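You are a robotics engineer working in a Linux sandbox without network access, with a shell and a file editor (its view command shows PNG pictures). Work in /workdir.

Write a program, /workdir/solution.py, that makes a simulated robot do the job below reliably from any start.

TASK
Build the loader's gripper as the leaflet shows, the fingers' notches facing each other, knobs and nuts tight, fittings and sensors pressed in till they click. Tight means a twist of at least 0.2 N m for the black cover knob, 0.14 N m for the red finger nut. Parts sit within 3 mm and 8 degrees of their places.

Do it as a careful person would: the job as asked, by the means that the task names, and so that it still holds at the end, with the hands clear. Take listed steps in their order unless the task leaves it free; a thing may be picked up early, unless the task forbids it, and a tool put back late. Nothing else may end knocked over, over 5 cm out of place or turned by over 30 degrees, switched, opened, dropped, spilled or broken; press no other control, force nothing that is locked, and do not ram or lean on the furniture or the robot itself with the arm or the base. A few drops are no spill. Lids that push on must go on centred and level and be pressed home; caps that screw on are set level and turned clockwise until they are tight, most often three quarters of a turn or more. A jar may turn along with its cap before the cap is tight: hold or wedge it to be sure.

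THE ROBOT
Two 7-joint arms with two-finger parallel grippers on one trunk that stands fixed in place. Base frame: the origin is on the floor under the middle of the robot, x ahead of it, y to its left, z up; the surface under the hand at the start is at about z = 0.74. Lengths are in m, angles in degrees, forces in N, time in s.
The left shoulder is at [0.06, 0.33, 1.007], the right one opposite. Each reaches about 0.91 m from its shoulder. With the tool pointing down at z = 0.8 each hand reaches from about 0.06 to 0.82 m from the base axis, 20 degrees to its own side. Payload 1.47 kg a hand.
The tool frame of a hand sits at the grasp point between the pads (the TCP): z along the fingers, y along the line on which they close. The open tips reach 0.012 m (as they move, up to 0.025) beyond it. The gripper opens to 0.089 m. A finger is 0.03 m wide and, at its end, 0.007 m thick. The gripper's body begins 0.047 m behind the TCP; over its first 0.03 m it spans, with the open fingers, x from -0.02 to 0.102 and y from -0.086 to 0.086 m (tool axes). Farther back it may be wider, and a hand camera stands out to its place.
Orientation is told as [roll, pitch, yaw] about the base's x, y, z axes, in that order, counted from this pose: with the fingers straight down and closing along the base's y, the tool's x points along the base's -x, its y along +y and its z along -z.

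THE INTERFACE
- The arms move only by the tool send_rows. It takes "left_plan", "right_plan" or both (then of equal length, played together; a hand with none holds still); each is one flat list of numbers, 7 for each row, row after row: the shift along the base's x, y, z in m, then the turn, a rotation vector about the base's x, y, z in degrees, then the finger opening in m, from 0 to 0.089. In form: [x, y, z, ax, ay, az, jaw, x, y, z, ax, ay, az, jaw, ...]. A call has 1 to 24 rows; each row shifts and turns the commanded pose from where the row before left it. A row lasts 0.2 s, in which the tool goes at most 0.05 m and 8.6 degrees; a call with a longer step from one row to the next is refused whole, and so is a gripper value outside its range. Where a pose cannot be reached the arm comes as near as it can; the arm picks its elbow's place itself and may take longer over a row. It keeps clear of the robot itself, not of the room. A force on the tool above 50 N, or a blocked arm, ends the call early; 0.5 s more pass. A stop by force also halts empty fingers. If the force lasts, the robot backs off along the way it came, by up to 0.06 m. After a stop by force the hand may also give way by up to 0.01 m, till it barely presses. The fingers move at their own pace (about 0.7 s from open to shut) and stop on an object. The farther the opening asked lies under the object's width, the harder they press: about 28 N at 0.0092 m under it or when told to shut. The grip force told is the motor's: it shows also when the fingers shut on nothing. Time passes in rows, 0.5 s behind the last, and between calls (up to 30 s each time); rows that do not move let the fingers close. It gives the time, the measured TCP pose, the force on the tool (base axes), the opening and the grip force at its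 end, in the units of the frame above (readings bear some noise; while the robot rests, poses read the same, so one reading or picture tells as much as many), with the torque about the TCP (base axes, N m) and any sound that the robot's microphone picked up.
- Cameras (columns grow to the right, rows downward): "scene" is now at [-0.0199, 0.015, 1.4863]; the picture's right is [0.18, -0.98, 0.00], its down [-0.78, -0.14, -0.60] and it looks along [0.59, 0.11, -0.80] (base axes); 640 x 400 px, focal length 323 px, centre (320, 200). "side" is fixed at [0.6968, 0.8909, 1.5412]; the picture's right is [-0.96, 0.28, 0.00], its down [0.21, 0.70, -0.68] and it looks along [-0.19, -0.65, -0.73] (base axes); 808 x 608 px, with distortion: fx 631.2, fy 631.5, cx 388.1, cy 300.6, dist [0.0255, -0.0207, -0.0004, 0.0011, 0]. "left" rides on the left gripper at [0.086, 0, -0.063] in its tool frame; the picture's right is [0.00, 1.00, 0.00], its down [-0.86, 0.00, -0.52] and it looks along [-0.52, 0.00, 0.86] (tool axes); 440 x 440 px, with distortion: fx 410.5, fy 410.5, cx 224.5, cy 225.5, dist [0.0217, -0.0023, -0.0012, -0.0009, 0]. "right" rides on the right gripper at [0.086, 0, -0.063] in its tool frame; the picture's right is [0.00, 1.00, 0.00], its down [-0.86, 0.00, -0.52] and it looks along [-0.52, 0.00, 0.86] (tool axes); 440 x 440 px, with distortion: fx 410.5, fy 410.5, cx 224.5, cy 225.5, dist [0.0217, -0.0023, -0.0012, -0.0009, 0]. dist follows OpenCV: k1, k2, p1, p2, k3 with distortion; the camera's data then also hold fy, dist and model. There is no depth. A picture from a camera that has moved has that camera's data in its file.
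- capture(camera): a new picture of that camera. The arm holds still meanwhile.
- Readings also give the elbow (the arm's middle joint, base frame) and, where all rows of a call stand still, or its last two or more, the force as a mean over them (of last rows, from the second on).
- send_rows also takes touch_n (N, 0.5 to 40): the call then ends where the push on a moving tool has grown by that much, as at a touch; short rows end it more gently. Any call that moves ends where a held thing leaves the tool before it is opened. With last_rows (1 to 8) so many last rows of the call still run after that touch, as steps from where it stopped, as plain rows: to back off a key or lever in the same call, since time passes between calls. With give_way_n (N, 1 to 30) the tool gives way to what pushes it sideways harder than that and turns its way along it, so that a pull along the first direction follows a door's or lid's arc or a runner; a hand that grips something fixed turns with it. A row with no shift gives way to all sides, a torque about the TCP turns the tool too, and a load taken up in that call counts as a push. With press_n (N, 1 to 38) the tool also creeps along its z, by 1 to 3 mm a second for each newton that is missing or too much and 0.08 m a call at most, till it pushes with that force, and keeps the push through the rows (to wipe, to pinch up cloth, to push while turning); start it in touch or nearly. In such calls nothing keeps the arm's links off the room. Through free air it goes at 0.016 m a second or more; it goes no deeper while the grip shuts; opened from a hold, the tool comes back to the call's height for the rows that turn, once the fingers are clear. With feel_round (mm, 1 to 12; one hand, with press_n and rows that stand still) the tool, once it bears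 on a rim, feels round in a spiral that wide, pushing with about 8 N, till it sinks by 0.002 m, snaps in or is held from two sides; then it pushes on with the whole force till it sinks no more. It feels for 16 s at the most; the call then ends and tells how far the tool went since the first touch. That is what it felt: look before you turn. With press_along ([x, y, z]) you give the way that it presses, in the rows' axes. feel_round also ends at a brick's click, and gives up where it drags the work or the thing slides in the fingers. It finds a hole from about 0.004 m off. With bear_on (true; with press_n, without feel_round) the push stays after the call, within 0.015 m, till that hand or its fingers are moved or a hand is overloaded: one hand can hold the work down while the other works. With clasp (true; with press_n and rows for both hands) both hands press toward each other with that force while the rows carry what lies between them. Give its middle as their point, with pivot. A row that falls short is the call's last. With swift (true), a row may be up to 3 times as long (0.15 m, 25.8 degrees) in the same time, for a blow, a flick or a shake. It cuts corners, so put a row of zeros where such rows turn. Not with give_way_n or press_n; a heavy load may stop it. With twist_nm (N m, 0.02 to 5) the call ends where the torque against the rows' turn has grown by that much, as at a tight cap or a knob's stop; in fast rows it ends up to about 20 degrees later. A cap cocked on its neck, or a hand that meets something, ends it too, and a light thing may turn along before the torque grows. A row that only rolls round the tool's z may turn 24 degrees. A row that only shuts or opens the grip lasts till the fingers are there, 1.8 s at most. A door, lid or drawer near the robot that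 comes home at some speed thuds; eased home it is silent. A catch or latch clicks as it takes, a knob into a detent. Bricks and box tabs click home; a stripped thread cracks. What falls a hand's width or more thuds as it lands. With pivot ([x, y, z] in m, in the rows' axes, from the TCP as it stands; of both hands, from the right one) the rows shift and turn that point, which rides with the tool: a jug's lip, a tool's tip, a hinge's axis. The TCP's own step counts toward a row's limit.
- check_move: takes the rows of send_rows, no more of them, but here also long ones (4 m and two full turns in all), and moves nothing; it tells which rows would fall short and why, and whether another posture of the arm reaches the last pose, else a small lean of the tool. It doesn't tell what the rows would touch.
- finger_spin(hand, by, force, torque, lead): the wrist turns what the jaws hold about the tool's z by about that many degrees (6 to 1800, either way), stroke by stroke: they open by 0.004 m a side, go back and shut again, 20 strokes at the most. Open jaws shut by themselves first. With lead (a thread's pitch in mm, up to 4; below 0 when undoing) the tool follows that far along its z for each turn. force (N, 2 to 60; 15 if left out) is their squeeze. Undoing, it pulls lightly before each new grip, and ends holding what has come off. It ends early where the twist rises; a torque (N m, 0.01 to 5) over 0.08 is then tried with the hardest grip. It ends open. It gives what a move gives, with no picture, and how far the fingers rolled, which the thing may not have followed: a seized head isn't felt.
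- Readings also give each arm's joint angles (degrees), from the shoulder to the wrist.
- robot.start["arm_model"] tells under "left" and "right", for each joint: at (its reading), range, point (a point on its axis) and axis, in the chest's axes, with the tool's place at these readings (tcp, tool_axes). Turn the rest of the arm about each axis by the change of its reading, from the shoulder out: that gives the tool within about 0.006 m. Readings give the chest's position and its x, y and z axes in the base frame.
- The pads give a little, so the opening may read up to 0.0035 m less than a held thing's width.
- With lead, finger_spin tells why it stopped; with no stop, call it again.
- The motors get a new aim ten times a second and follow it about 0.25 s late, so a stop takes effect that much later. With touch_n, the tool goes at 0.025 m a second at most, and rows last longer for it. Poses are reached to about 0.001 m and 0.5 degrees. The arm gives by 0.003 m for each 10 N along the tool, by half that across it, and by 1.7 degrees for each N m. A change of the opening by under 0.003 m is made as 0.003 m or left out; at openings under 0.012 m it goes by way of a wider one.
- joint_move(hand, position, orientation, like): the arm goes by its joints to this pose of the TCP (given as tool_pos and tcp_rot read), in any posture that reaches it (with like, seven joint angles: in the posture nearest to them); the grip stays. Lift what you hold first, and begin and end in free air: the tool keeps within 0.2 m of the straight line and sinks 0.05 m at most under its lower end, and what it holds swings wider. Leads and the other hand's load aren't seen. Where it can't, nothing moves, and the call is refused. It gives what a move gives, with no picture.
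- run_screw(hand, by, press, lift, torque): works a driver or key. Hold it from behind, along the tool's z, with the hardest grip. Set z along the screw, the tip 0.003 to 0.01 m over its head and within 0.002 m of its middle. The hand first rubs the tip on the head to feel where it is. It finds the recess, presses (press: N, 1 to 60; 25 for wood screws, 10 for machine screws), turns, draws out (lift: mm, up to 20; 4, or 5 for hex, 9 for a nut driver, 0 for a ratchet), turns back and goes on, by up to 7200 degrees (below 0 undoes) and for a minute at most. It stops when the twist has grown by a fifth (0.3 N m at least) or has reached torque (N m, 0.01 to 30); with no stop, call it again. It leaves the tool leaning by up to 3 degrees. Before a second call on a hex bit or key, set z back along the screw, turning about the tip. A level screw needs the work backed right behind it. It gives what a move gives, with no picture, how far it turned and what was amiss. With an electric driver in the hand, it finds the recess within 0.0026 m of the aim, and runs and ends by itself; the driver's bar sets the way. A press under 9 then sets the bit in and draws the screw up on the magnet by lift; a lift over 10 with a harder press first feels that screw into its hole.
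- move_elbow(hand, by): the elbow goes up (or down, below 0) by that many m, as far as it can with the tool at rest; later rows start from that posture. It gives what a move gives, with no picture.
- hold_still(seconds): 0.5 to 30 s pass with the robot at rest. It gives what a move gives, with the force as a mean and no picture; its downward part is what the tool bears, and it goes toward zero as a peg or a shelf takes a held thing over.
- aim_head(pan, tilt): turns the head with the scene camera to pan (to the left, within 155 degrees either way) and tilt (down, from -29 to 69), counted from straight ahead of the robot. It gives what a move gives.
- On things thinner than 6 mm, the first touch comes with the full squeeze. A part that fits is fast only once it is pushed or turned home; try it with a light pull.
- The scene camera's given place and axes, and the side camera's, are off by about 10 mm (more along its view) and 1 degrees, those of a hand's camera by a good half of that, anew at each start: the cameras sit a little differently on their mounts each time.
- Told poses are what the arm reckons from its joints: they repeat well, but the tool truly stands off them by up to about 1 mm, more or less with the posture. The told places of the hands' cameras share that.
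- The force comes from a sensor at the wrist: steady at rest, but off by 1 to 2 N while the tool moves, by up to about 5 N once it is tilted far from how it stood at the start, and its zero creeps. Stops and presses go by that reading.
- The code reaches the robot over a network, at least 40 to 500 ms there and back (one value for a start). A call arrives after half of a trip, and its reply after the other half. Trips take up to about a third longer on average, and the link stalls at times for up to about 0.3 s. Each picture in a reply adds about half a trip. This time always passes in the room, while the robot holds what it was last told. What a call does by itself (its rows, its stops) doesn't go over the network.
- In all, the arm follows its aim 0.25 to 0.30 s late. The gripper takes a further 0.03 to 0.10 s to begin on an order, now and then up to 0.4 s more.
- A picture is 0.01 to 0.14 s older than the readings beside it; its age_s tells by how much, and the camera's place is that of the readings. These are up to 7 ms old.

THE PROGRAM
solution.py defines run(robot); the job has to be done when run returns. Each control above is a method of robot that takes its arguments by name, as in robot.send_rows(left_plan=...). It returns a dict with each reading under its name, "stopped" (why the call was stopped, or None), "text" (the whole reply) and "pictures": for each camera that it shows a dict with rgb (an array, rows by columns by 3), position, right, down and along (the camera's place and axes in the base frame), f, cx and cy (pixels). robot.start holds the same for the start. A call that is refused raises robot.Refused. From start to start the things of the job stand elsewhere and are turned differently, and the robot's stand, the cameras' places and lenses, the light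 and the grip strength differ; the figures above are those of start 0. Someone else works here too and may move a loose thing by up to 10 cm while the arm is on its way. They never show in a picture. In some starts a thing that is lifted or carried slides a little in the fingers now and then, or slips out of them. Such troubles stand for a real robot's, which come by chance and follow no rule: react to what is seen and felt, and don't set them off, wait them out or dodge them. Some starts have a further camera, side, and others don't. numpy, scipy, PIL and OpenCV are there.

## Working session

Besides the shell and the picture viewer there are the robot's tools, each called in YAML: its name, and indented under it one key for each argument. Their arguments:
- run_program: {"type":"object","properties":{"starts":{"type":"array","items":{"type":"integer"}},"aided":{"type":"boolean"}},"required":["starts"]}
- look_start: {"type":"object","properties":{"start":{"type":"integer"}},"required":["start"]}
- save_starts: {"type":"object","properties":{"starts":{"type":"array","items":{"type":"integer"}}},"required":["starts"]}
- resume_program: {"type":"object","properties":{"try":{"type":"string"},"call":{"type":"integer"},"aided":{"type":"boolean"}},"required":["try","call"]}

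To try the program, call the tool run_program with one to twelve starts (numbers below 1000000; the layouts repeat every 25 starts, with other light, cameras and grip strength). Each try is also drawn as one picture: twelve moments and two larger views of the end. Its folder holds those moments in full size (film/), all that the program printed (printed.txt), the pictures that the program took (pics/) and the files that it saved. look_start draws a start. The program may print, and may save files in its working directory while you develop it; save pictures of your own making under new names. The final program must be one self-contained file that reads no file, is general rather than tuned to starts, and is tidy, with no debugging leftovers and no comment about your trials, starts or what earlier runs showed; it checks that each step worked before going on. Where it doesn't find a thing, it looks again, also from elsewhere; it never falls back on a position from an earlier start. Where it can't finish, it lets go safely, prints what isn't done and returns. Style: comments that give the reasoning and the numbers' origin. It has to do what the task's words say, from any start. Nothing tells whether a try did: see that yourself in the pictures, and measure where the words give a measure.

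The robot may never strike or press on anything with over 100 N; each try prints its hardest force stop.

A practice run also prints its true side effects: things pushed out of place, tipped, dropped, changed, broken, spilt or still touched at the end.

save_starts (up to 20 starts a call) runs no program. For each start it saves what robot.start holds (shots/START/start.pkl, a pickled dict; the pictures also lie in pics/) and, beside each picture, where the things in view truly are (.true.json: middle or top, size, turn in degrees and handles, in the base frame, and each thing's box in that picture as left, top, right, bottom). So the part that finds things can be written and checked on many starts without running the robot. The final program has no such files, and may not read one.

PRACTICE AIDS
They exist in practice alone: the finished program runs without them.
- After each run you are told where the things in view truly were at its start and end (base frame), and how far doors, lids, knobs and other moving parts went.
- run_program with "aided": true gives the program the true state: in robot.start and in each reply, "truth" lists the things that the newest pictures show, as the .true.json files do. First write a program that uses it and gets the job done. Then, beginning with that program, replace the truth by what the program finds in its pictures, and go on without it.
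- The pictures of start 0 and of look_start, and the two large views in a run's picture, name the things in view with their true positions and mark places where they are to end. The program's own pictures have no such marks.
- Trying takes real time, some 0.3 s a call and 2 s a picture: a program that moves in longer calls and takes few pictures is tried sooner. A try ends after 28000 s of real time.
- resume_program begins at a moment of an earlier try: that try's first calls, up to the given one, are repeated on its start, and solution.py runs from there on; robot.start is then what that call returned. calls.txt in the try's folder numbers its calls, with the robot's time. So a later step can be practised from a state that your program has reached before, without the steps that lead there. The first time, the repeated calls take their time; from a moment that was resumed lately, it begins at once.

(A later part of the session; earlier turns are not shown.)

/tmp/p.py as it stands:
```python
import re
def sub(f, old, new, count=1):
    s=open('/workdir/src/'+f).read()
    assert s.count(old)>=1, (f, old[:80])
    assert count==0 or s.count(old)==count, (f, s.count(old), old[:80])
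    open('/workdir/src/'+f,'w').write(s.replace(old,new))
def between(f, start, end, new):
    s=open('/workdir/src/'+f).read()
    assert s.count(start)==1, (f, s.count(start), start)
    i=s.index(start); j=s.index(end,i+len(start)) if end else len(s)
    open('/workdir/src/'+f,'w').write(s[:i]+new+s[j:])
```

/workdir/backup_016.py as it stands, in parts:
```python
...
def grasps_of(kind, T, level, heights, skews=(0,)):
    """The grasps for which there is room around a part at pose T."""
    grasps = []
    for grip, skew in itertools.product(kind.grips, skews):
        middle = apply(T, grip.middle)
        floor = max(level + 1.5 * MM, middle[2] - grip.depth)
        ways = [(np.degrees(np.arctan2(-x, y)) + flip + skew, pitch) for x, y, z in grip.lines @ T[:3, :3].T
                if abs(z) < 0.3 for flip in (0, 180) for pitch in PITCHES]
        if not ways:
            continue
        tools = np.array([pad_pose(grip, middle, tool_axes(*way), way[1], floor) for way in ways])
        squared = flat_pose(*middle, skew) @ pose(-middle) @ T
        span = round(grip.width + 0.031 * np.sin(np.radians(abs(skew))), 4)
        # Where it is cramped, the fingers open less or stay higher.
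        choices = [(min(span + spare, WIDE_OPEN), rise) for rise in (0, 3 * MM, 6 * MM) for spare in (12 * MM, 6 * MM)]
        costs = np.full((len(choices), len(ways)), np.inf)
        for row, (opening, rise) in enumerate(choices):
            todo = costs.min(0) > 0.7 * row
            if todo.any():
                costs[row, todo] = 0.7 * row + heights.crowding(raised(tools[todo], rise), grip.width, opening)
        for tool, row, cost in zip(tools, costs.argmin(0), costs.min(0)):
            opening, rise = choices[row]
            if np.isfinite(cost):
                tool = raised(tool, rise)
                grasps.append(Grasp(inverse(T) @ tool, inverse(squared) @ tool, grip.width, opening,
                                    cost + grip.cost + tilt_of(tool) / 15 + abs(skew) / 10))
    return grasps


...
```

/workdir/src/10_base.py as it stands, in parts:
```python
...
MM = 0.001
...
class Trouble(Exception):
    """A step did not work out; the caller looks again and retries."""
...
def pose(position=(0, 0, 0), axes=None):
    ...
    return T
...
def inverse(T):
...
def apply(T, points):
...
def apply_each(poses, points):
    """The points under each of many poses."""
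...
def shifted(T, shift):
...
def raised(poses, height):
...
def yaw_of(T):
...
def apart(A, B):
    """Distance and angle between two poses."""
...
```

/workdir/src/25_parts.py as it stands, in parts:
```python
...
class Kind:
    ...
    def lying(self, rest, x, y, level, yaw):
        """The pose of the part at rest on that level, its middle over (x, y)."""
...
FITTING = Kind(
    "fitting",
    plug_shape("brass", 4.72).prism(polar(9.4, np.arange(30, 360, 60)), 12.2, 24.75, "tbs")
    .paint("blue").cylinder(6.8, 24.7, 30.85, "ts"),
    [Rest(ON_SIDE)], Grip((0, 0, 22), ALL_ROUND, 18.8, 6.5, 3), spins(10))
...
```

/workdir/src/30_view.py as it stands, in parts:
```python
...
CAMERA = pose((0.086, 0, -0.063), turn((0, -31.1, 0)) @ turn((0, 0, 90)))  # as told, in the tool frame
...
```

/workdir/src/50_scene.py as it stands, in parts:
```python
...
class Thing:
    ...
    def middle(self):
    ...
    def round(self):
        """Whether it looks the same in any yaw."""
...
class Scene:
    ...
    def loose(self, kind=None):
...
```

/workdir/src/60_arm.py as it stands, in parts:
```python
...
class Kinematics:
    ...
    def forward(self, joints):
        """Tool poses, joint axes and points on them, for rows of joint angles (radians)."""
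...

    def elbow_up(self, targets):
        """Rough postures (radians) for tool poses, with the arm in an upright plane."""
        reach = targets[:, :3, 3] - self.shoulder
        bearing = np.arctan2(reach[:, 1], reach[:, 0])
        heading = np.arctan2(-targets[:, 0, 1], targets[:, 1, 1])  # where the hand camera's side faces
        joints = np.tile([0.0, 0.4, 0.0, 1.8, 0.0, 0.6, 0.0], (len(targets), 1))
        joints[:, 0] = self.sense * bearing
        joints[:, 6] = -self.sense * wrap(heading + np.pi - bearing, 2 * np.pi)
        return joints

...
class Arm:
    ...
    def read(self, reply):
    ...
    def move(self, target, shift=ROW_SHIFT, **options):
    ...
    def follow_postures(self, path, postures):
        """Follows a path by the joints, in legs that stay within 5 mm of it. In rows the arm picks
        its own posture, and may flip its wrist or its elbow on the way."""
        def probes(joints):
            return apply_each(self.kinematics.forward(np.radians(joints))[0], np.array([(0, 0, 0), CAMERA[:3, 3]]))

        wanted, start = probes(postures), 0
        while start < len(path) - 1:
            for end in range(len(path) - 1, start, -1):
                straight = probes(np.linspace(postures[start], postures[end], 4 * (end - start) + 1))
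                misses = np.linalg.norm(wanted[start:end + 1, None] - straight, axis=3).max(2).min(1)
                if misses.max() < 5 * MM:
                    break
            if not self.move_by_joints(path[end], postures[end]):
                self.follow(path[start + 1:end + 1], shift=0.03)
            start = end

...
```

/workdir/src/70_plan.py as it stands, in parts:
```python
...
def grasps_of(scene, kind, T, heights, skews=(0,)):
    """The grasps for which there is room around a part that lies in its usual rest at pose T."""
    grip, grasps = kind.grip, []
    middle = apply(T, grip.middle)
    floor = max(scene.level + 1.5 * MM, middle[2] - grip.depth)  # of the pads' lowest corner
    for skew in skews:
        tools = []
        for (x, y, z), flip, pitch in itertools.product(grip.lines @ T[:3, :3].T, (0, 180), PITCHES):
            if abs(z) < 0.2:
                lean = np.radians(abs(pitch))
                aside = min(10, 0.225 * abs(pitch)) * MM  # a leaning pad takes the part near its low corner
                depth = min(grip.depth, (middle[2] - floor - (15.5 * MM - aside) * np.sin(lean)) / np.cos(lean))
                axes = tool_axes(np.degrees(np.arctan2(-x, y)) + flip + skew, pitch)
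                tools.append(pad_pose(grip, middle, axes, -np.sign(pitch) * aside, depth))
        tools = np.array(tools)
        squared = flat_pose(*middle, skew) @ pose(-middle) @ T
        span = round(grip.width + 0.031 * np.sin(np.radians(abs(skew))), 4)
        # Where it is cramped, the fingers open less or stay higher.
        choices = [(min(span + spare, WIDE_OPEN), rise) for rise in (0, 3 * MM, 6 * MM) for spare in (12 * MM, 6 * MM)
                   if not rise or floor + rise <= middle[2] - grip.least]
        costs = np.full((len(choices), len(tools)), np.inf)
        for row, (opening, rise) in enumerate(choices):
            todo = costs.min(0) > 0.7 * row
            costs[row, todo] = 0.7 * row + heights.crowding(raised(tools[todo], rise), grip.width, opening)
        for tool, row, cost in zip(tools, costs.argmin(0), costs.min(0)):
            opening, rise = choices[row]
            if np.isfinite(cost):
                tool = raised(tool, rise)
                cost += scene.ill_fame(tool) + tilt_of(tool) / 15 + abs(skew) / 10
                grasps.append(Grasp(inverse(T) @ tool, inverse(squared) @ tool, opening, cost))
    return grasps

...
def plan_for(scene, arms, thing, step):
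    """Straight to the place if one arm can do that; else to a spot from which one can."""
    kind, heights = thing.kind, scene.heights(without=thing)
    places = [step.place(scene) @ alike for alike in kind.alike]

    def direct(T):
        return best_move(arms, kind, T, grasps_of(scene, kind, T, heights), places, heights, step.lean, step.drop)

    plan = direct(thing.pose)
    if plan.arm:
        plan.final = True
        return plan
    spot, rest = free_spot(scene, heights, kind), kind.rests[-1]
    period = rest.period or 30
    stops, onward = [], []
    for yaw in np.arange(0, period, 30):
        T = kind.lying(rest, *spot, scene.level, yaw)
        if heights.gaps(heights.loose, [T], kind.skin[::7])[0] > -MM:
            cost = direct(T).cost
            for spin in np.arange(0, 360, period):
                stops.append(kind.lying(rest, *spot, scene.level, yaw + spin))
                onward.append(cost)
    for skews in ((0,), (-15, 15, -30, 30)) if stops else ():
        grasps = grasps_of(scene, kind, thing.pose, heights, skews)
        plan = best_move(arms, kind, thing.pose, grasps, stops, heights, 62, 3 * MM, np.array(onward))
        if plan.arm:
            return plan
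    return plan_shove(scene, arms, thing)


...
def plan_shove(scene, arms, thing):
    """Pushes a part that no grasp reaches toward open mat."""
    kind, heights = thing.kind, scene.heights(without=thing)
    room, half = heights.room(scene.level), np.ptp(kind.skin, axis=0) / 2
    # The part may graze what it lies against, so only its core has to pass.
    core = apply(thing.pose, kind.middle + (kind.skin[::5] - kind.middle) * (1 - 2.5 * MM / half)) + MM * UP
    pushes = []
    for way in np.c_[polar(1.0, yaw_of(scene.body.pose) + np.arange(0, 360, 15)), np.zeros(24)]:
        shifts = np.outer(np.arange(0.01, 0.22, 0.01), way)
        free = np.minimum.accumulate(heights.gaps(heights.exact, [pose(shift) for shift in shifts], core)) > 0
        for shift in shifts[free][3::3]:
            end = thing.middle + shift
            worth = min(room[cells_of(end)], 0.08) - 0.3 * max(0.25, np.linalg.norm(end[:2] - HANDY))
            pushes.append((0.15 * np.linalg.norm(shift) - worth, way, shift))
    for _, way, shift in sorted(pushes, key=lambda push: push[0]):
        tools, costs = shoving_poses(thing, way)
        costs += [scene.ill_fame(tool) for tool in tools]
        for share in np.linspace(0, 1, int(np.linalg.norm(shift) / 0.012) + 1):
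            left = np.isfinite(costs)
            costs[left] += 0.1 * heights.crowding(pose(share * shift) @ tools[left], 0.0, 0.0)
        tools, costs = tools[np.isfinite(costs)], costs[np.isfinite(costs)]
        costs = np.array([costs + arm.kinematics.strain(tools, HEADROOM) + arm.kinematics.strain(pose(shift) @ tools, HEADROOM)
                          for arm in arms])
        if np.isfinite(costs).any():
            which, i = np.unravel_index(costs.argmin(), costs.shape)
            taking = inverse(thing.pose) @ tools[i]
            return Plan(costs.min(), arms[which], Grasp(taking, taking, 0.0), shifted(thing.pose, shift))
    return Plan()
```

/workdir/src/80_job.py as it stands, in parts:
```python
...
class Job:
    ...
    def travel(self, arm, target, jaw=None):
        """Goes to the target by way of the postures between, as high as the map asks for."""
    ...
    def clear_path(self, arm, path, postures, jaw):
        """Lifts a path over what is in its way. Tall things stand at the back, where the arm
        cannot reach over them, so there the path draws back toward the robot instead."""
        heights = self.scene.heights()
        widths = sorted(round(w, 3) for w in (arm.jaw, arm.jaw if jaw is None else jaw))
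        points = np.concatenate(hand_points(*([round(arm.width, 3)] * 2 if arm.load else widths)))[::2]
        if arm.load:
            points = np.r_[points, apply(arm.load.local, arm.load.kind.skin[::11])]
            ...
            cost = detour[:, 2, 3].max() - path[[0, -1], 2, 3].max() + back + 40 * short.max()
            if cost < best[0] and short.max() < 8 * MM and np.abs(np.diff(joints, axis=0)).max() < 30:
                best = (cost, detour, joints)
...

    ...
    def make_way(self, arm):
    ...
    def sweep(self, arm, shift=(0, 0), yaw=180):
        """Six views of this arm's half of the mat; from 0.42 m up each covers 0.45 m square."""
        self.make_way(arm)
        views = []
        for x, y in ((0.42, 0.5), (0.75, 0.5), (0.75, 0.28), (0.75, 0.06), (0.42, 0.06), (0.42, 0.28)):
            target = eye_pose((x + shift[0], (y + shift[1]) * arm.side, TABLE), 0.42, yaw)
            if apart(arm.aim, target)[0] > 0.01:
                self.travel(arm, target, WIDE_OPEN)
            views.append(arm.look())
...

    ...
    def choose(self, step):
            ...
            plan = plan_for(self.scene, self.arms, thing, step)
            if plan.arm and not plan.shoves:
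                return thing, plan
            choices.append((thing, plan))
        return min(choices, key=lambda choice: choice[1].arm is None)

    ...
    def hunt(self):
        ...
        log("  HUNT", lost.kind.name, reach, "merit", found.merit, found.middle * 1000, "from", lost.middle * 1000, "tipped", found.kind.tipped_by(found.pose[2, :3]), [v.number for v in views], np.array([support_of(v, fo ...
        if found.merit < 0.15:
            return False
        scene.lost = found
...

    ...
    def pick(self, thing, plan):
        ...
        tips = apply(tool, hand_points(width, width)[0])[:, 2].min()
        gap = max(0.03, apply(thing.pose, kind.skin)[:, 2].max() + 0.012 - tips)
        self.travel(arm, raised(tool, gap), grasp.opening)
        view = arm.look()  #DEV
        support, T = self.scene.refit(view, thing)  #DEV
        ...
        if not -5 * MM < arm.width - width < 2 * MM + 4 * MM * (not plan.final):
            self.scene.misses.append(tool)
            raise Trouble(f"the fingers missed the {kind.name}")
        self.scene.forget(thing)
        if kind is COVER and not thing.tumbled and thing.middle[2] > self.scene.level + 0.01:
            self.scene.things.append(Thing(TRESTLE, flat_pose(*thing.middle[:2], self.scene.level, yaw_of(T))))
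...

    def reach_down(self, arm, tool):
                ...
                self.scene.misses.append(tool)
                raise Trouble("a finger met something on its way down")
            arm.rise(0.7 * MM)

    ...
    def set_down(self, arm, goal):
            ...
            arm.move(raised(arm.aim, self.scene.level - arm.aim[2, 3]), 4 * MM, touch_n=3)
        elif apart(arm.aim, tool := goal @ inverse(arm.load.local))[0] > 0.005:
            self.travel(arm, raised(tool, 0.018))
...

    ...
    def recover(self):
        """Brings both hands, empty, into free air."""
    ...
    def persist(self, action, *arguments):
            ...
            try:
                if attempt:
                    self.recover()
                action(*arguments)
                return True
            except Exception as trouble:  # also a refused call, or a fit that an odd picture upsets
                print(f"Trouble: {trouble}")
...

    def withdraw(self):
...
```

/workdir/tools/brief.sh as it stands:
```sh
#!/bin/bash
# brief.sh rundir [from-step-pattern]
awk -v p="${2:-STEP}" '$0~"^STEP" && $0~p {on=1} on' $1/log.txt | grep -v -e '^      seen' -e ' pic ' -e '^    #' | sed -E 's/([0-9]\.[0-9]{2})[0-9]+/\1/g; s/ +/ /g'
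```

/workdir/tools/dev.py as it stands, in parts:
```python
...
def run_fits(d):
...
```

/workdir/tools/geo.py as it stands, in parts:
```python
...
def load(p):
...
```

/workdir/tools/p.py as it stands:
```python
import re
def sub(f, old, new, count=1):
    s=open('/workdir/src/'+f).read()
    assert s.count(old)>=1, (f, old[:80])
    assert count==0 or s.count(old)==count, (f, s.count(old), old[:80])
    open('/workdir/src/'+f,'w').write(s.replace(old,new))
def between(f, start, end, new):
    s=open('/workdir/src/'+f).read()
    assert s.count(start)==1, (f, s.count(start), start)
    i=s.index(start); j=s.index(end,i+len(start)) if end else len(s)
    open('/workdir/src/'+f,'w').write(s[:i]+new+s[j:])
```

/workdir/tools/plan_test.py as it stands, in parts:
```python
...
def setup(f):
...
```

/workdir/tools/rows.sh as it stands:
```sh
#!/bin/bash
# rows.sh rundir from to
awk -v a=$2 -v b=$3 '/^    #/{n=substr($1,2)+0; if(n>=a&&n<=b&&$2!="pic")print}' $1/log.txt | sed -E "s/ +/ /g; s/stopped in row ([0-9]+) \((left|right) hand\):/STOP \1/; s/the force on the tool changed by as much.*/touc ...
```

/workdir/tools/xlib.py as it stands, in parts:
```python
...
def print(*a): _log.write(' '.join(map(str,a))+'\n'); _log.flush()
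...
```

```bash
cd /workdir && cat tools/dev.py; cat /tmp/t2.py; ls runs/020_start50
```

```text
import glob, json, sys, os, pickle, time
for _f in sorted(glob.glob('/workdir/src/*.py')): exec(compile(''.join('\n' if l.rstrip().endswith('#FINAL') else l for l in open(_f)),_f,'exec'),globals())
sys.path.insert(0,'/workdir/tools')
from mont import mont
np.set_printoptions(precision=3,suppress=True,linewidth=200)
def loadpic(p):
    d=json.load(open(p[:-4]+'.json')); d['rgb']=cv2.imread(p)[:,:,::-1].copy(); return d
def draw(view,items,k=2,crop=None):
    im=cv2.resize(view.rgb[:,:,::-1],None,fx=k,fy=k,interpolation=cv2.INTER_CUBIC); al=[]
    for shape,T,*o in items:
        px=visible_edges(view,shape,T,*o)[2]; al.append(px)
        for u in px: cv2.circle(im,tuple(np.round(((u+.5)*k-.5)*8).astype(int)),6,(255,0,255),-1,cv2.LINE_AA,3)
    if crop:
        c=((np.concatenate(al).min(0)+np.concatenate(al).max(0))/2*k).astype(int)
        im=cv2.getRectSubPix(im,(crop,crop),(float(c[0]),float(c[1])))
    return im
def measure(views,make,dims,T,free=(0,1,5),fixed=(),mount=None,reaches=(8,6,4,3,2,1.5,1.5,1.5),intr=False,others=(),quiet=False):
    """joint fit of dims, pose and (optionally) the mount"""
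    names=[k for k in dims if k not in fixed]; dims=dict(dims); counts=[]; oc=Shape.count
    def build(d,rec):
        it=iter(counts)
        if rec: counts.clear()
        def cnt(self,l):
            if rec: counts.append(oc(self,l)); return counts[-1]
            return next(it)
        Shape.count=cnt; s=make(type('D',(),d)); Shape.count=oc; return s
    for reach in reaches:
        s0=build(dims,1); ds=[build({**dims,k:dims[k]+.01},0) for k in names]; Js=[];rs=[];ws=[]
        for v in views:
            if mount is not None: v.pose=v.told@mount
            seen,P,px,n=visible_edges(v,s0,T,others); off,w=find_edges(v,px,n,reach); eye=apply(inverse(T),v.eye); cols=[]
            for s in ds: cols.append(v.project(apply(T,s.edges(eye)[0][seen])))
            for i in free: cols.append(v.project(apply(nudged(T,np.eye(6)[i]*.01),P)))
            if mount is not None:
                for i in range(6): cols.append(v.project(apply(T,P),nudged(v.pose,np.eye(6)[i]*.01)))
                if intr: cols.append(px+(px-v.centre)*1e-4)
            Js.append(np.array([((c-px)*n).sum(1)*100 for c in cols]).T); rs.append(off); ws.append(w)
        J=np.concatenate(Js);r=np.concatenate(rs);w0=np.concatenate(ws); x=np.zeros(J.shape[1])
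        for it in range(8):
            w=w0/(1+((r-J@x)/(reach*.3))**2); x=np.linalg.solve(J.T@(J*w[:,None])+.3*np.eye(len(x)),J.T@(w*r))
        for k,d in zip(names,x): dims[k]+=d
        six=np.zeros(6); six[list(free)]=x[len(names):len(names)+len(free)]; T=nudged(T,six)
        if mount is not None:
            mount=nudged(mount,x[len(names)+len(free):][:6])
            if intr:
                for v in views: v.focal=v.focal*(1+x[-1]*.01)
    if not quiet:
        print({k:round(float(v),2) for k,v in dims.items()}); print('pose',T[:3,3]*1000,round(yaw_of(T),2),'rms',np.sqrt((w*(r-J@x)**2).sum()/w.sum()).round(2))
        if mount is not None: print('mount',mount[:3,3]*1000,turn_vector(mount[:3,:3]),views[0].focal)
    return dims,T,mount,build(dims,1)
def fingers_open(v):
    m=np.zeros((440,440),np.uint8); cv2.fillPoly(m,[np.array([[0,295],[45,295],[75,380],[60,440],[0,440]]),np.array([[440,295],[400,295],[368,380],[385,440],[440,440]])],1); v.blocked=m>0; return v
def run_views(d):
    out=[]; f=open(d+'/views.pkl','rb'); recs=[]
    while True:
        try: recs.append(pickle.load(f))
        except EOFError: break
    files=sorted([p for p in glob.glob(d+'/pics/*.png') if ('_left' in p or '_right' in p) and '/000_' not in p],key=lambda p:int(os.path.basename(p).split('_')[0]))
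    for r,p in zip(recs,files[len(files)-len(recs):] if len(files)>len(recs) else files):
        v=View(loadpic(p),r['mount'],r['width']); v.rec=r; v.file=p; v.number=r['n']; out.append(v)
    return out
PAL=dict(mat=(0,90,0),grey=(128,128,128),light=(255,255,255),dark=(60,0,60),wood=(60,110,150),red=(0,0,255),orange=(0,128,255),brass=(0,255,255),blue=(255,80,0))
def labels(m):
    im=np.zeros(m['mat'].shape+(3,),np.uint8)
    for k,c in PAL.items(): im[m[k]]=c
    return im
def load_state(f):
    st=pickle.loads(__import__('zlib').decompress(open(f,'rb').read())); kinds={k.name:k for k in globals().values() if isinstance(k,Kind)}
    sc=Scene(st['things'][0][1]); sc.relief=st['relief']/1000
    for name,T,merit,fixed,i in st['things'][1:]:
        t=Thing(kinds[name],T,merit); t.fixed=fixed; t.step=i; sc.things.append(t)
    return sc,st
NAMES={'brass pinion':'pinion','slotted cover':'cover','rack slide':'rack','blue riser block':'riser','notched finger':'notched finger','black cover knob':'knob','red finger nut':'nut','brass air fitting':'fitting','orange jaw sensor':'sensor'}
KINDS={k.name:k for k in list(globals().values()) if isinstance(k,Kind)}
def run_fits(d):
    f=open(d+'/fits.pkl','rb'); out={}
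    while True:
        try: n,k,T=pickle.load(f); out.setdefault(n,[]).append((KINDS[k],T))
        except EOFError: return out
def show(d,nums,cols=3,k=1.0,out='v/a.png',plain=False):
    vs={v.number:v for v in run_views(d) if v.number in nums}; F=run_fits(d); ims=[]
    for n in nums:
        fs=[] if plain else F.get(n,[])
        im=draw(vs[n],[(a.shape,T,[(b.shape,U) for b,U in fs if b is not a]) for a,T in fs],k) if fs else cv2.resize(vs[n].rgb[:,:,::-1],None,fx=k,fy=k,interpolation=cv2.INTER_CUBIC)
        cv2.putText(im,str(n),(4,16),0,.6,(0,255,255),1); ims.append(im)
    while len(ims)%cols: ims.append(ims[0]*0)
    cv2.imwrite(out,np.vstack([np.hstack(ims[i:i+cols]) for i in range(0,len(ims),cols)]))
exec(open('/workdir/tools/plan_test.py').read())
import glob,sys,re
files={}
for f in sorted(glob.glob('runs/01[5-9]_start*/state0.z')):
    files[int(re.search(r'start(\d+)',f).group(1))%25]=f
half=int(sys.argv[1])
for lay in sorted(files)[half::2]:
    try: sc,arms,steps=setup(files[lay])
    except Exception as e: print(lay,'load',e); continue
    job=Job.__new__(Job); job.scene,job.arms,job.steps=sc,arms,steps
    t0=time.time(); notes=[]
    for step in steps:
        for k in range(5):
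            if not sc.loose(step.kind): notes.append(f'{step.name}: missing'); break
            thing,plan=job.choose(step)
            if not plan.arm: notes.append(f'{step.name}: NONE at {(thing.middle*1000).round()}'); sc.forget(thing); break
            if plan.final:
                if plan.cost>8: notes.append(f'{step.name}: {describe(plan,thing)}')
                step.alike=inverse(step.place(sc))@plan.goal; sc.forget(thing); break
            notes.append(f'{step.name}: '+('shove' if plan.shoves else 'via')+f' {plan.cost:.0f}')
            thing.pose=step.kind.settled(plan.goal,sc.level)
        job.put_in_place(step)
    print(lay,files[lay],round(time.time()-t0),notes,flush=True)
calls.txt
film
film.png
fits.pkl
hunts.pkl
log.txt
pics
printed.txt
solution.py
state0.z
state1.z
state10.z
state11.z
state12.z
state13.z
state14.z
state15.z
state2.z
state3.z
state4.z
state5.z
state6.z
state7.z
state8.z
state9.z
views.pkl
```

```bash
cd /workdir && bash tools/brief.sh runs/020_start50 "STEP 12" | head -60 | cut -c1-200; grep -n -A14 "relocate left 7.96" runs/020_start50/log.txt | sed -n 1,46p | cut -c1-210
```

```text
STEP 12 left fitting at #1225 call 1224 real 2031
 plan left 11.66 60 [0.57 0.17 0.75 ] 0.02
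 pregrasp fitting 0.72 [-0.32 0.42 0. ] -0.06
 load fitting 0.70 [-0.32 -0.21 -0.06] [-0.00 0.02 0.03]
INJECT fitting 16 35 [494.06 242.04 814.39]
TROUBLE the fitting slipped out of the fingers 
SLIP fitting [0.48 0.24 0.84] [0.68 0.28 0.74]
 error [-0.71 -0.02 -0.02] [-0.01 -0.02 0.03] (np.float64(0.93), 541)
 error [-0.07 -0.27 0.22] [-0.03 -0.01 -0.03 ] (np.float64(0.83), 380)
 error [-1.07 -0.53 -0.43 ] [-0.01 0.02 -0.02] (np.float64(0.88), 406)
 HUNT fitting 0.14 merit 1.27 [536.40 227.06 755.91] from [493.84 242.06 814.19] tipped 87.85 [1264, 1268, 1271] [0.84 0.82 0.70]
 error [-0.29 -0.60 -0.20] [ 0.01 -0.01 -0.00] (np.float64(0.92), 320)
 error [-1.11 -0.79 -0.44 ] [ 0.02 0.01 -0.01] (np.float64(0.85), 289)
 error [-0.95 0.37 -0.25] [-0.00 -0.00 0.04 ] (np.float64(0.84), 441)
 HUNT fitting 0.02 merit 1.32 [537.02 226.95 755.70] from [536.40 227.06 755.91] tipped 88.09 [1281, 1284, 1290] [0.84 0.71 0.68]
 relocate right 4.56 10.1 60 [0.53 0.22 0.75] [0.45 0. 0.75] 21.27
 pregrasp fitting 0.65 [ 0.07 -0.06 0. ] -0.12
 error [-0.60 -0.09 -0.06] [-0.00 0.00 0.01] (np.float64(0.93), 41)
 error [-0.16 -0.46 -0.12] [-0.00 0.01 -0.02] (np.float64(0.98), 11)
 error [ 0.16 -0.27 0.10] [ 0.00 -0.00 -0.02] (np.float64(0.98), 13)
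 HUNT fitting 0.02 merit 1.45 [444.01 2.37 747.95] from [450.09 -0.06 751.39] tipped 2.40 [1326, 1329, 1331] [0.80 0.76 0.77]
 relocate left 14.93 20 20 [0.75 0.08 0.74] [ 0.49 -0.07 0.74] 0
 pregrasp fitting 0.75 [-0.22 -0.24 0. ] -0.09
 relocate left 7.96 0 8.53e-07 [0.44 0.00 0.74] [0.45 0.01 0.74] 8.53e-07
 pregrasp fitting 0.71 [-0.05 0.12 0. ] -0.40
 relocate left 7.96 1.20e-06 1.20e-06 [0.44 0.00 0.74] [0.45 0.01 0.74] 8.53e-07
 pregrasp fitting 0.71 [0.54 0.09 0. ] -0.06
 relocate left 7.96 0 8.53e-07 [0.44 0.00 0.74] [0.45 0.01 0.74] 8.53e-07
 pregrasp fitting 0.71 [0.19 0.27 0. ] -0.77
 relocate left 7.96 0 8.53e-07 [0.44 0.00 0.74] [0.45 0.01 0.74] 8.53e-07
 pregrasp fitting 0.72 [0.51 0.20 0. ] -0.69
TROUBLE the fitting could not be brought within reach 
 relocate left 7.96 1.20e-06 1.20e-06 [0.44 0.00 0.74] [0.45 0.01 0.74] 8.53e-07
 pregrasp fitting 0.73 [0.30 0.30 0. ] -0.66
 relocate left 7.96 0 8.53e-07 [0.44 0.00 0.74] [0.45 0.01 0.74] 8.53e-07
 pregrasp fitting 0.72 [0.49 0.31 0. ] -0.12
 relocate left 7.96 0 8.53e-07 [0.44 0.00 0.74] [0.45 0.01 0.74] 8.53e-07
 pregrasp fitting 0.72 [-0.05 -0.27 0. ] -0.66
 relocate left 7.96 0 8.53e-07 [0.44 0.00 0.74] [0.45 0.01 0.74] 8.53e-07
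 pregrasp fitting 0.71 [ 0.15 -0.19 0. ] 0.03
 relocate left 7.96 0 8.53e-07 [0.44 0.00 0.74] [0.45 0.01 0.74] 8.53e-07
 pregrasp fitting 0.73 [ 0.36 -0.03 0. ] -0.23
TROUBLE the fitting could not be brought within reach 
 relocate left 7.96 0 8.53e-07 [0.44 0.00 0.74] [0.45 0.01 0.74] 8.53e-07
 pregrasp fitting 0.71 [0.23 0.01 0. ] -0.03
 relocate left 7.96 0 8.53e-07 [0.44 0.00 0.74] [0.45 0.01 0.74] 8.53e-07
 pregrasp fitting 0.72 [0.35 0.13 0. ] -0.35
 relocate left 7.96 0 8.53e-07 [0.44 0.00 0.74] [0.45 0.01 0.74] 8.53e-07
 pregrasp fitting 0.73 [0.48 0.10 0. ] -0.30
 relocate left 7.96 1.20e-06 1.20e-06 [0.44 0.00 0.74] [0.45 0.01 0.74] 8.53e-07
 pregrasp fitting 0.72 [0.53 0.42 0. ] -0.34
 relocate left 7.96 1.20e-06 1.20e-06 [0.44 0.00 0.74] [0.45 0.01 0.74] 8.53e-07
 pregrasp fitting 0.73 [0.28 0.08 0. ] -0.36
TROUBLE the fitting could not be brought within reach 
 relocate left 7.96 8.53e-07 1.20e-06 [0.44 0.00 0.74] [0.45 0.01 0.74] 8.53e-07
 pregrasp fitting 0.72 [0.41 0.05 0. ] -0.40
 relocate left 7.96 0 0 [0.44 0.00 0.74] [0.45 0.01 0.74] 8.53e-07
 pregrasp fitting 0.71 [0.07 0.08 0. ] -0.51
 relocate left 7.95 0 8.53e-07 [0.44 0.00 0.74] [0.45 0.01 0.74] 8.53e-07
 pregrasp fitting 0.71 [0.37 0.07 0. ] -0.15
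```

```bash
cd /workdir && grep -n -B12 "relocate left 7.96" runs/020_start50/log.txt | grep -E "seen|relocate" | head -12; cat > /tmp/t.py <<'E'
exec(open('/workdir/tools/plan_test.py').read())
d='runs/020_start50'
sc,arms,steps=setup(d+'/state12.z')
F=run_fits(d)
ks=[n for n in sorted(F) if 1380<n<1500 and F[n][0][0] is FITTING]
print(ks, [( (apply(F[n][0][1],FITTING.middle)*1000).round(1), round(yaw_of(F[n][0][1]@pose(axes=FITTING.rests[0].axes.T)),1)) for n in ks])
print([(t.kind.name,(t.middle*1000).round()) for t in sc.loose()])
E
python3 /tmp/t.py
```

```text
[1388, 1401, 1417, 1430, 1443, 1456, 1469, 1485, 1498] [(array([444.4,   0.7, 748.1]), np.float64(37.7)), (array([444.5,   1.2, 748.1]), np.float64(37.3)), (array([444.4,   1.4, 748.1]), np.float64(37.3)), (array([443.8,   1.8, 748.1]), np.float64(37.4)), (array([443.6,   1.3, 748.1]), np.float64(37.1)), (array([443.7,   1.4, 748.1]), np.float64(36.5)), (array([444. ,   1.1, 748.1]), np.float64(36.1)), (array([443.9,   1.3, 748.1]), np.float64(35.9)), (array([444.5,   0.5, 748.1]), np.float64(35.7))]
[('wooden holder', array([ 702., -130.,  749.])), ('sensor', array([592., -47., 748.])), ('fitting', array([671., 300., 748.])), ('trestle', array([665., 480., 747.])), ('sensor', array([467., 173., 748.])), ('fitting', array([757.,  82., 748.]))]
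```

```bash
cd /workdir && bash tools/rows.sh runs/020_start50 1384 1403 170; grep -A3 "#1401 pic" runs/020_start50/log.txt | cut -c1-200; grep "relocate left 7.96" runs/020_start50/log.txt | head -2
```

```text
 #1385 t=2500.6 l 1 [409. -18.8 861.1] [0.0, 31.1, -150.1] e [0.3 0.2 -0.4] F [0.7 0. -1.1] Mz 0 w 0.031 j7=114 
 #1386 t=2502.2 l joints [44. 21. -1. 121. -8. 40. 86.] [435.6 0.3 796.6] [-1.8, 5.4, -144.0] e [0.1 -0.2 -0.2] F [0.3 -0.3 -0.8] Mz -0.01 w 0.031 j7=86 
 #1387 t=2503.4 l joints [40. 21. 0. 120. 0. 39. 78.] [449.7 5.2 796.7] [0.0, 0.1, -141.6] e [0.4 0.5 -0.1] F [0.6 -0.2 -0.9] Mz -0.02 w 0.031 j7=79 
 #1389 t=2505.1 l 2 [449.3 4.2 778.6] [0.1, 0.1, -142.1] e [-0.1 -0.3 -0.2] F [0.3 -0.5 -0.5] Mz -0.02 w 0.031 j7=78 
 #1390 t=2507.3 l 7 {'touch_n': 5} [449.5 5.1 767.2] [0.1, 0.1, -142.1] e [-0.2 0.2 0.4] F [0.3 -0.6 -0.6] Mz -0.02 w 0.031 j7=78 
 #1391 t=2508.7 l 1 [449.5 5.3 767.2] [0.1, 0.1, -142.1] e [-0.2 0.4 0.4] F [0.3 -0.5 -0.6] Mz -0.02 w 0.0187 j7=78 
 #1392 t=2509.9 l 1 [449.5 5.3 767.2] [0.1, 0.1, -142.1] e [-0.2 0.4 0.4] F [0.3 -0.6 -0.7] Mz -0.01 w 0.0263 j7=78 
 #1393 t=2511.3 l 3 [449. 5.4 806.7] [0.1, 0.1, -142.1] e [-0.7 0.5 -0.1] F [0.3 -0.4 -0.8] Mz -0.02 w 0.0263 j7=78 
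 #1394 t=2514.5 l 1 [449.3 5.4 806.8] [0.1, 0.1, -142.1] e [-0.4 0.5 -0. ] F [0.3 -0.4 -0.8] Mz -0.02 w 0.0886 j7=78 
 #1395 t=2515.9 l joints [50. 18. -2. 122. -21. 43. 97.] [422. -4. 812.5] [-3.0, 14.7, -147.1] e [0.4 0.4 0.3] F [0.7 -0.2 -0.9] Mz 0.01 w 0.0886 j7=97 
 #1396 t=2517.3 l joints [61. 13. -5. 123. -41. 50. 114.] [408.8 -19.9 861.3] [-0.2, 31.1, -149.9] e [-0.2 -0.1 -0.2] F [0.7 -0.1 -0.8] Mz 0.02 w 0.0886 j7=114 
 #1398 t=2520.8 l 1 [408.9 -19.9 861.4] [-0.3, 31.1, -150.0] e [-0.1 -0.1 -0.1] F [0.9 0. -1.2] Mz 0.02 w 0.0313 j7=114 
 #1399 t=2522.5 l joints [44. 21. -1. 121. -8. 40. 85.] [434.9 1.1 796.4] [-1.8, 5.6, -144.2] e [-0.2 0.4 -0.4] F [0.3 -0.3 -0.7] Mz 0 w 0.0313 j7=85 
 #1400 t=2523.7 l joints [40. 21. 0. 120. 0. 39. 78.] [449.6 5.7 797. ] [-0.2, -0.1, -141.7] e [0.6 0.5 0.2] F [0.1 -0.5 -0.6] Mz -0.02 w 0.0313 j7=78 
 #1402 t=2525.3 l 2 [449.5 5.4 778.4] [-0.3, -0.1, -142.8] e [0.3 0.5 -0.5] F [0.3 -0.6 -0.5] Mz 0 w 0.0313 j7=77 
 #1403 t=2527.5 l 7 {'touch_n': 5} [449.2 4.9 767. ] [-0.2, -0.1, -142.8] e [-0.2 0.1 0.1] F [0.4 -0.4 -0.5] Mz -0.01 w 0.0313 j7=77 
    #1401 pic left
    pregrasp fitting 0.7251 [0.5109 0.205  0.    ] -0.6934
    #1402 t=2525.3 l 2  [449.5   5.4 778.4] [-0.3, -0.1, -142.8] e [ 0.3  0.5 -0.5] F [ 0.3 -0.6 -0.5] Mz 0 w 0.0313 [ 39  24   1 120   0  37  77]
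    #1403 t=2527.5 l 7 {'touch_n': 5} [449.2   4.9 767. ] [-0.2, -0.1, -142.8] e [-0.2  0.1  0.1] F [ 0.4 -0.4 -0.5] Mz -0.01 w 0.0313 [ 39  25   1 120   0  35  77]
```

```bash
cd /workdir && grep -n -E "relocate right 1[3-5]|TROUBLE|pregrasp" runs/020_start51/log.txt | tail -32 | cut -c1-150 | head -8; bash tools/rows.sh runs/020_start51 1484 1545 150 | grep -v joints
```

```text
1540:    pregrasp nut 0.3973 [-2.618   1.2834  0.    ] 0.07779
1582:    pregrasp nut 0.455 [-1.149  -0.3621  0.    ] -0.07647
1619:    pregrasp nut 0.6534 [ 0.0467 -0.4826  0.    ] 0
1721:    pregrasp nut 0.6068 [0.3875 0.2109 0.    ] 0
1733:TROUBLE the nut slipped out of the fingers 
1778:    pregrasp nut 0.459 [-0.5163 -0.8396  0.    ] 0
1824:    pregrasp nut 0.5625 [-1.1008  0.0688  0.    ] 0.4939
1860:    pregrasp nut 0.6272 [0.3427 0.4892 0.    ] 0
 #1489 t=2381.5 r 1 [526.7 -140.4 861.6] [0.1, 30.9, 105.0] e [0.3 0.1 0.1] F [0.2 -1.3 0.4] Mz 0 w 0.0248 j7=126 
 #1493 t=2385.9 r 1 [539.2 -190. 803.4] [0.2, -19.9, 97.3] e [0.1 -0.5 -0.2] F [-0.1 -1.3 0.5] Mz 0.01 w 0.0248 j7=71 
 #1495 t=2387.1 r 2 [538.5 -188.8 785.6] [0.1, -19.9, 98.3] e [-0. -0.2 -0. ] F [-0.3 -1.1 0.7] Mz 0.01 w 0.0248 j7=69 
 #1496 t=2389.2 r 7 {'touch_n': 5} [539.1 -189.8 773.7] [0.1, -19.9, 98.3] e [-0. -0.5 0.1] F [-0.5 -1.6 1.3] Mz 0 w 0.0248 j7=68 
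 #1497 t=2390.7 r 1 [539.1 -190.8 777.2] [0.2, -19.7, 98.8] e [-0. -1.5 3.6] F [-3.9 -3.6 8.3] Mz -0.02 w 0.0132 j7=68 
 #1499 t=2394.9 r 1 [539.5 -191.5 779.2] [0.2, -19.8, 98.7] e [0.4 -2.2 5.6] F [-0.2 -1.2 0.5] Mz 0.01 w 0.022 j7=68 
 #1500 t=2396.2 r 3 [539.1 -189.4 813.8] [0.1, -19.8, 98.7] e [-0. -0.1 0.2] F [-0.1 -1.1 0.5] Mz 0.01 w 0.0224 j7=70 
 #1502 t=2399.1 r 1 [538.5 -189.3 819.6] [0.2, -19.8, 98.7] e [-0.6 0.1 -0.7] F [-0.1 -1.1 0.6] Mz 0.01 w 0.0224 j7=71 
 #1503 t=2400.5 r 1 [538.6 -189.2 819.6] [0.2, -19.8, 98.7] e [-0.5 0.2 -0.7] F [-0.1 -1.1 0.6] Mz 0.02 w 0.0888 j7=71 
 #1508 t=2407.1 r 1 [526.9 -139.9 861.1] [0.0, 30.8, 105.0] e [-0.1 0.2 -0.5] F [0.2 -1.3 0.6] Mz 0.01 w 0.0248 j7=126 
 #1512 t=2411.8 r 1 [538.8 -191. 804.5] [0.0, -29.8, 98.2] e [-0.5 -0. 0.2] F [-0.1 -1.4 0.8] Mz 0.02 w 0.0248 j7=59 
 #1514 t=2413.0 r 2 [540.5 -190.8 786.7] [0.1, -30.0, 98.9] e [0.6 -0.5 0.5] F [-0.2 -1.3 1.1] Mz 0.02 w 0.0248 j7=57 
 #1515 t=2415.0 r 7 {'touch_n': 5} [538.9 -190.9 775.2] [0.1, -30.0, 98.9] e [0.1 -0.8 1. ] F [-0.6 -1.5 2.9] Mz 0.01 w 0.0248 j7=56 
 #1516 t=2416.9 r 1 [539.3 -192.2 777. ] [0.0, -29.9, 98.8] e [0.5 -2.1 2.8] F [-3.1 -4. 8.3] Mz 0.02 w 0.0136 j7=56 
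 #1518 t=2419.6 r 1 [539.2 -192.2 777.5] [0.0, -30.0, 98.9] e [0.4 -2.1 3.3] F [-0.1 -0.9 0.6] Mz 0.03 w 0.0224 j7=56 
 #1519 t=2420.8 r 3 [539.2 -191.1 814.2] [-0.1, -30.0, 98.9] e [0.4 -1. -0. ] F [-0.3 -1.2 0.8] Mz 0.01 w 0.0224 j7=59 
 #1521 t=2423.8 r 1 [539.1 -191. 817.3] [-0.1, -30.0, 98.9] e [-0.1 0.1 0. ] F [-0.2 -1.5 0.7] Mz 0.02 w 0.0224 j7=59 
 #1522 t=2425.5 r 1 [539.1 -191. 817.2] [0.0, -30.0, 98.9] e [-0.1 0.1 -0.1] F [-0.2 -1.4 0.7] Mz 0.01 w 0.0888 j7=59 
 #1526 t=2433.3 r 1 [526.8 -218.5 861.3] [-0.1, 31.1, -104.8] e [-0.2 -0.5 -0.3] F [-0.1 -1.2 0.7] Mz 0.06 w 0.0388 j7=-108 
 #1528 t=2435.3 r 1 [537.5 -189.1 803.3] [-0.2, 20.3, -94.7] e [-0.5 -0. -0.4] F [-0.2 -1.3 0.6] Mz 0.03 w 0.0388 j7=-100 
 #1530 t=2436.5 r 2 [538.6 -189.3 785.4] [-0.2, 20.3, -94.7] e [-0. 0. -0.3] F [-0.2 -1.2 0.7] Mz 0.03 w 0.0388 j7=-101 
 #1531 t=2438.6 r 7 {'touch_n': 5} [538.3 -189.4 773.4] [-0.2, 20.3, -94.7] e [0.5 -0.2 -0.3] F [0. -1.3 0.9] Mz 0.04 w 0.0388 j7=-102 
 #1532 t=2439.8 r 1 [538.4 -189.7 775.1] [0.0, 20.1, -95.0] e [0.6 -0.5 1.4] F [-0.1 -1.1 3.6] Mz 0.03 w 0.016 j7=-102 
 #1533 t=2440.9 r 2 [537.9 -189.7 811.4] [-0.1, 20.0, -95.1] e [0.1 -0.5 -0.7] F [-0.3 -1.1 0.6] Mz 0.03 w 0.0076 j7=-98 STOP 2 the held thing left th
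 #1535 t=2442.9 r 3 [538. -189.6 851.6] [0.0, 20.0, -95.0] e [0.1 0.1 0.2] F [0. -1.4 0.6] Mz 0.03 w 0.0076 j7=-95 
 #1537 t=2445.1 r 2 [538. -190.4 877. ] [-0.1, 20.0, -95.1] e [0. -0.8 -0.5] F [-0.3 -1.2 0.7] Mz 0.03 w 0.0076 j7=-94 
 #1538 t=2446.6 r 1 [538.2 -190.2 877.3] [-0.1, 20.0, -95.0] e [0.2 -0.6 -0.2] F [-0.1 -1.1 0.6] Mz 0.03 w 0.0888 j7=-94 
```

```bash
cd /workdir && cat > /tmp/e.py <<'E'
exec(open('/workdir/tools/p.py').read())
# 1
sub('80_job.py', """        if found.merit < 0.15:
            return False""", """        if found.merit < 0.52:  # by chance, up to half of a wrong pose's edges lie on some edge
            return False""")
# 2
sub('60_arm.py', """    def elbow_up(self, targets):""", """    def probes(self, joints):
        \"\"\"Where the TCP and the camera are, for rows of joint angles (degrees).\"\"\"
        return apply_each(self.forward(np.radians(joints))[0], np.array([(0, 0, 0), CAMERA[:3, 3]]))

    def bulge(self, joints):
        \"\"\"How far the hand leaves the straight way as the joints go evenly from each posture to the next.\"\"\"
        ends = self.probes(joints)
        return np.linalg.norm(self.probes((joints[1:] + joints[:-1]) / 2) - (ends[1:] + ends[:-1]) / 2, axis=2).max()

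    def elbow_up(self, targets):""")
sub('60_arm.py', """        def probes(joints):
            return apply_each(self.kinematics.forward(np.radians(joints))[0], np.array([(0, 0, 0), CAMERA[:3, 3]]))

        wanted, start = probes(postures), 0""", """        wanted, start = self.kinematics.probes(postures), 0""")
sub('60_arm.py', "straight = probes(np.linspace", "straight = self.kinematics.probes(np.linspace")
sub('80_job.py', "short.max() < 8 * MM and np.abs(np.diff(joints, axis=0)).max() < 30:", "short.max() < 8 * MM and arm.kinematics.bulge(joints) < 6 * MM:")
sub('80_job.py', """                if attempt:
                    self.recover()
""", """                if attempt:
                    self.recover()
                if attempt in (3, 5):  # a fresh approach, in case the arms' postures are to blame
                    self.withdraw()
""")
sub('80_job.py', """        gap = max(0.03, apply(thing.pose, kind.skin)[:, 2].max() + 0.012 - tips)
""", """        gap = max(0.03, apply(thing.pose, kind.skin)[:, 2].max() + 0.012 - tips)
        self.scene.misses.append(tool)  # until it has worked, so that a retry takes another grasp
""")
sub('80_job.py', """            self.scene.misses.append(tool)
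            raise Trouble(f"the fingers missed the {kind.name}")
""", """            raise Trouble(f"the fingers missed the {kind.name}")
        self.scene.misses.pop()
""")
sub('80_job.py', """                self.scene.misses.append(tool)
                raise Trouble("a finger met""", """                raise Trouble("a finger met""")
sub('80_job.py', """        self.make_way(arm)
        self.travel(arm, raised(tool, 0.025), 0.0)
        self.reach_down(arm, tool)
        if arm.move(shifted(arm.aim, shift), 5 * MM, touch_n=12):  # far more than any part takes to slide
            self.scene.misses.append(tool)
""", """        self.make_way(arm)
        self.scene.misses.append(tool)  # should the part stay where it is, the next push will be another
        self.travel(arm, raised(tool, 0.025), 0.0)
        self.reach_down(arm, tool)
        arm.move(shifted(arm.aim, shift), 5 * MM, touch_n=12)  # far more than any part takes to slide
""")
# 3
sub('80_job.py', "elif apart(arm.aim, tool := goal @ inverse(arm.load.local))[0] > 0.005:", "elif np.greater(apart(arm.aim, tool := goal @ inverse(arm.load.local)), (0.005, 3)).any():")
sub('80_job.py', """            if plan.arm and not plan.shoves:
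                return thing, plan
            choices.append((thing, plan))
        return min(choices, key=lambda choice: choice[1].arm is None)""", """            if plan.final:
                return thing, plan
            choices.append((thing, plan))
        return min(choices, key=lambda choice: 1 + choice[1].shoves if choice[1].arm else 3)""")
sub('70_plan.py', """                stops.append(kind.lying(rest, *spot, scene.level, yaw + spin))
                onward.append(cost)
""", """                stops.append(kind.lying(rest, *spot, scene.level, yaw + spin))
                # Where the part lies now is known to be no use, whatever a few millimetres seem to change.
                onward.append(np.inf if np.less(apart(stops[-1], thing.pose), (0.025, 20)).all() else cost)
""")
# 5
sub('70_plan.py', """        tools = []
        for (x, y, z), flip""", """        tools, depths = [], []
        for (x, y, z), flip""")
sub('70_plan.py', """-np.sign(pitch) * aside, depth))
        tools = np.array(tools)
""", """-np.sign(pitch) * aside, depth))
                depths.append(depth)
        tools, depths = np.array(tools), np.array(depths)
""")
sub('70_plan.py', """for rise in (0, 3 * MM, 6 * MM) for spare in (12 * MM, 6 * MM)
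                   if not rise or floor + rise <= middle[2] - grip.least]""", """for rise in (0, 3 * MM, 6 * MM) for spare in (12 * MM, 6 * MM)]""")
sub('70_plan.py', "todo = costs.min(0) > 0.7 * row\n", "todo = (costs.min(0) > 0.7 * row) & ((rise == 0) | (depths - rise >= grip.least))\n")
sub('70_plan.py', "for shift in shifts[free][3::3]:", "for shift in shifts[free][3::2]:")
sub('70_plan.py', "np.arange(0.01, 0.22, 0.01)", "np.arange(0.01, 0.105, 0.01)")
E
python3 /tmp/e.py && export OMP_NUM_THREADS=1 OPENBLAS_NUM_THREADS=1 && (python3 /tmp/t2.py 0 > /tmp/o0 2>&1 & python3 /tmp/t2.py 1 > /tmp/o1 2>&1; wait; cat /tmp/o0 /tmp/o1 | sed -E 's/final=True shove=False //g; s/ tool=[^]]*\] goal=[^]]*\]//g; s/ tipped=[0-9]+//g' | cut -c1-330)
```

```text
0 runs/019_start25/state0.z 10 ['right riser: via 8', 'left fitting: via 8', 'right fitting: via 15', 'right sensor: via 7']
2 runs/016_start2/state0.z 7 ['left nut: via 1', 'right nut: via 2', 'left fitting: left cost=8.2 tilt=60 yaw=20 open=31 endtilt=30', 'right fitting: via 16', 'left sensor: right cost=9.7 tilt=50 yaw=-170 open=29 endtilt=40']
4 runs/019_start29/state0.z 15 ['left nut: via 1', 'right nut: via 4', 'left fitting: via 8', 'right fitting: via 11', 'left sensor: via 13', 'right sensor: via 17']
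6 runs/016_start6/state0.z 9 ['left fitting: right cost=8.8 tilt=60 yaw=96 open=31 endtilt=30', 'right fitting: via 18', 'right sensor: via 7']
8 runs/016_start8/state0.z 6 ['right notched finger: via 3', 'right fitting: via 10', 'right sensor: right cost=8.4 tilt=50 yaw=38 open=29 endtilt=40']
10 runs/016_start10/state0.z 3 ['right fitting: left cost=8.8 tilt=60 yaw=-29 open=31 endtilt=30', 'right sensor: right cost=8.9 tilt=50 yaw=97 open=23 endtilt=40']
12 runs/019_start37/state0.z 5 ['left fitting: right cost=9.4 tilt=60 yaw=69 open=31 endtilt=30', 'right fitting: right cost=8.4 tilt=60 yaw=-33 open=31 endtilt=30', 'right sensor: via 7']
14 runs/018_start14/state0.z 5 ['right fitting: via 8', 'right sensor: left cost=8.0 tilt=60 yaw=-93 open=29 endtilt=30']
16 runs/018_start16/state0.z 13 ['left nut: via 2', 'left fitting: via 9', 'right fitting: via 8', 'left sensor: via 7', 'right sensor: via 7']
18 runs/019_start43/state0.z 3 ['left fitting: right cost=8.8 tilt=60 yaw=121 open=31 endtilt=30']
20 runs/019_start45/state0.z 10 ['left nut: via 3', 'left fitting: via 9', 'right fitting: shove 4', 'right fitting: right cost=8.7 tilt=60 yaw=89 open=31 endtilt=30', 'right sensor: right cost=8.2 tilt=50 yaw=-39 open=29 endtilt=40']
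22 runs/018_start22/state0.z 10 ['right notched finger: via 9', 'right fitting: via 11', 'right sensor: via 8']
24 runs/019_start49/state0.z 5 ['right riser: via 10', 'left fitting: right cost=8.7 tilt=60 yaw=45 open=31 endtilt=30', 'right fitting: via 8', 'right sensor: right cost=9.3 tilt=60 yaw=63 open=29 endtilt=30']
1 runs/019_start26/state0.z 8 ['right knob: via 1', 'left fitting: left cost=8.4 tilt=60 yaw=-52 open=25 endtilt=30', 'right fitting: via 8', 'left sensor: right cost=8.7 tilt=50 yaw=56 open=29 endtilt=40', 'right sensor: via 7']
3 runs/016_start3/state0.z 8 ['right knob: via 3', 'left fitting: via 8', 'right fitting: via 17', 'left sensor: right cost=8.0 tilt=50 yaw=-95 open=29 endtilt=40']
5 runs/016_start5/state0.z 10 ['right knob: via 2', 'left fitting: via 9', 'right fitting: via 8', 'right sensor: right cost=8.9 tilt=60 yaw=-26 open=23 endtilt=30']
7 runs/016_start7/state0.z 12 ['right nut: via 2', 'left fitting: via 8', 'right fitting: via 8', 'left sensor: right cost=8.4 tilt=60 yaw=144 open=29 endtilt=30', 'right sensor: via 9']
9 runs/016_start9/state0.z 7 ['left fitting: left cost=9.0 tilt=60 yaw=-26 open=31 endtilt=30', 'right fitting: via 15', 'left sensor: left cost=9.0 tilt=50 yaw=-66 open=23 endtilt=40', 'right sensor: via 20']
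11 runs/018_start11/state0.z 8 ['right fitting: via 11', 'right sensor: via 7']
13 runs/018_start13/state0.z 12 ['left fitting: via 8', 'left fitting: right cost=8.2 tilt=60 yaw=-60 open=31 endtilt=30', 'right fitting: via 8', 'left sensor: via 23', 'right sensor: via 7']
15 runs/019_start40/state0.z 16 ['left nut: via 2', 'left fitting: via 13', 'right fitting: shove 2', 'right fitting: shove 2', 'right fitting: via 9', 'right sensor: via 7']
17 runs/018_start17/state0.z 5 ['right fitting: via 8']
19 runs/018_start19/state0.z 5 ['right fitting: right cost=8.9 tilt=60 yaw=52 open=31 endtilt=30']
21 runs/019_start46/state0.z 9 ['left nut: via 1', 'left fitting: right cost=8.7 tilt=60 yaw=60 open=31 endtilt=30', 'right fitting: via 8', 'right sensor: via 7']
23 runs/019_start48/state0.z 5 ['left fitting: right cost=8.2 tilt=60 yaw=86 open=31 endtilt=30', 'right fitting: via 9']
```

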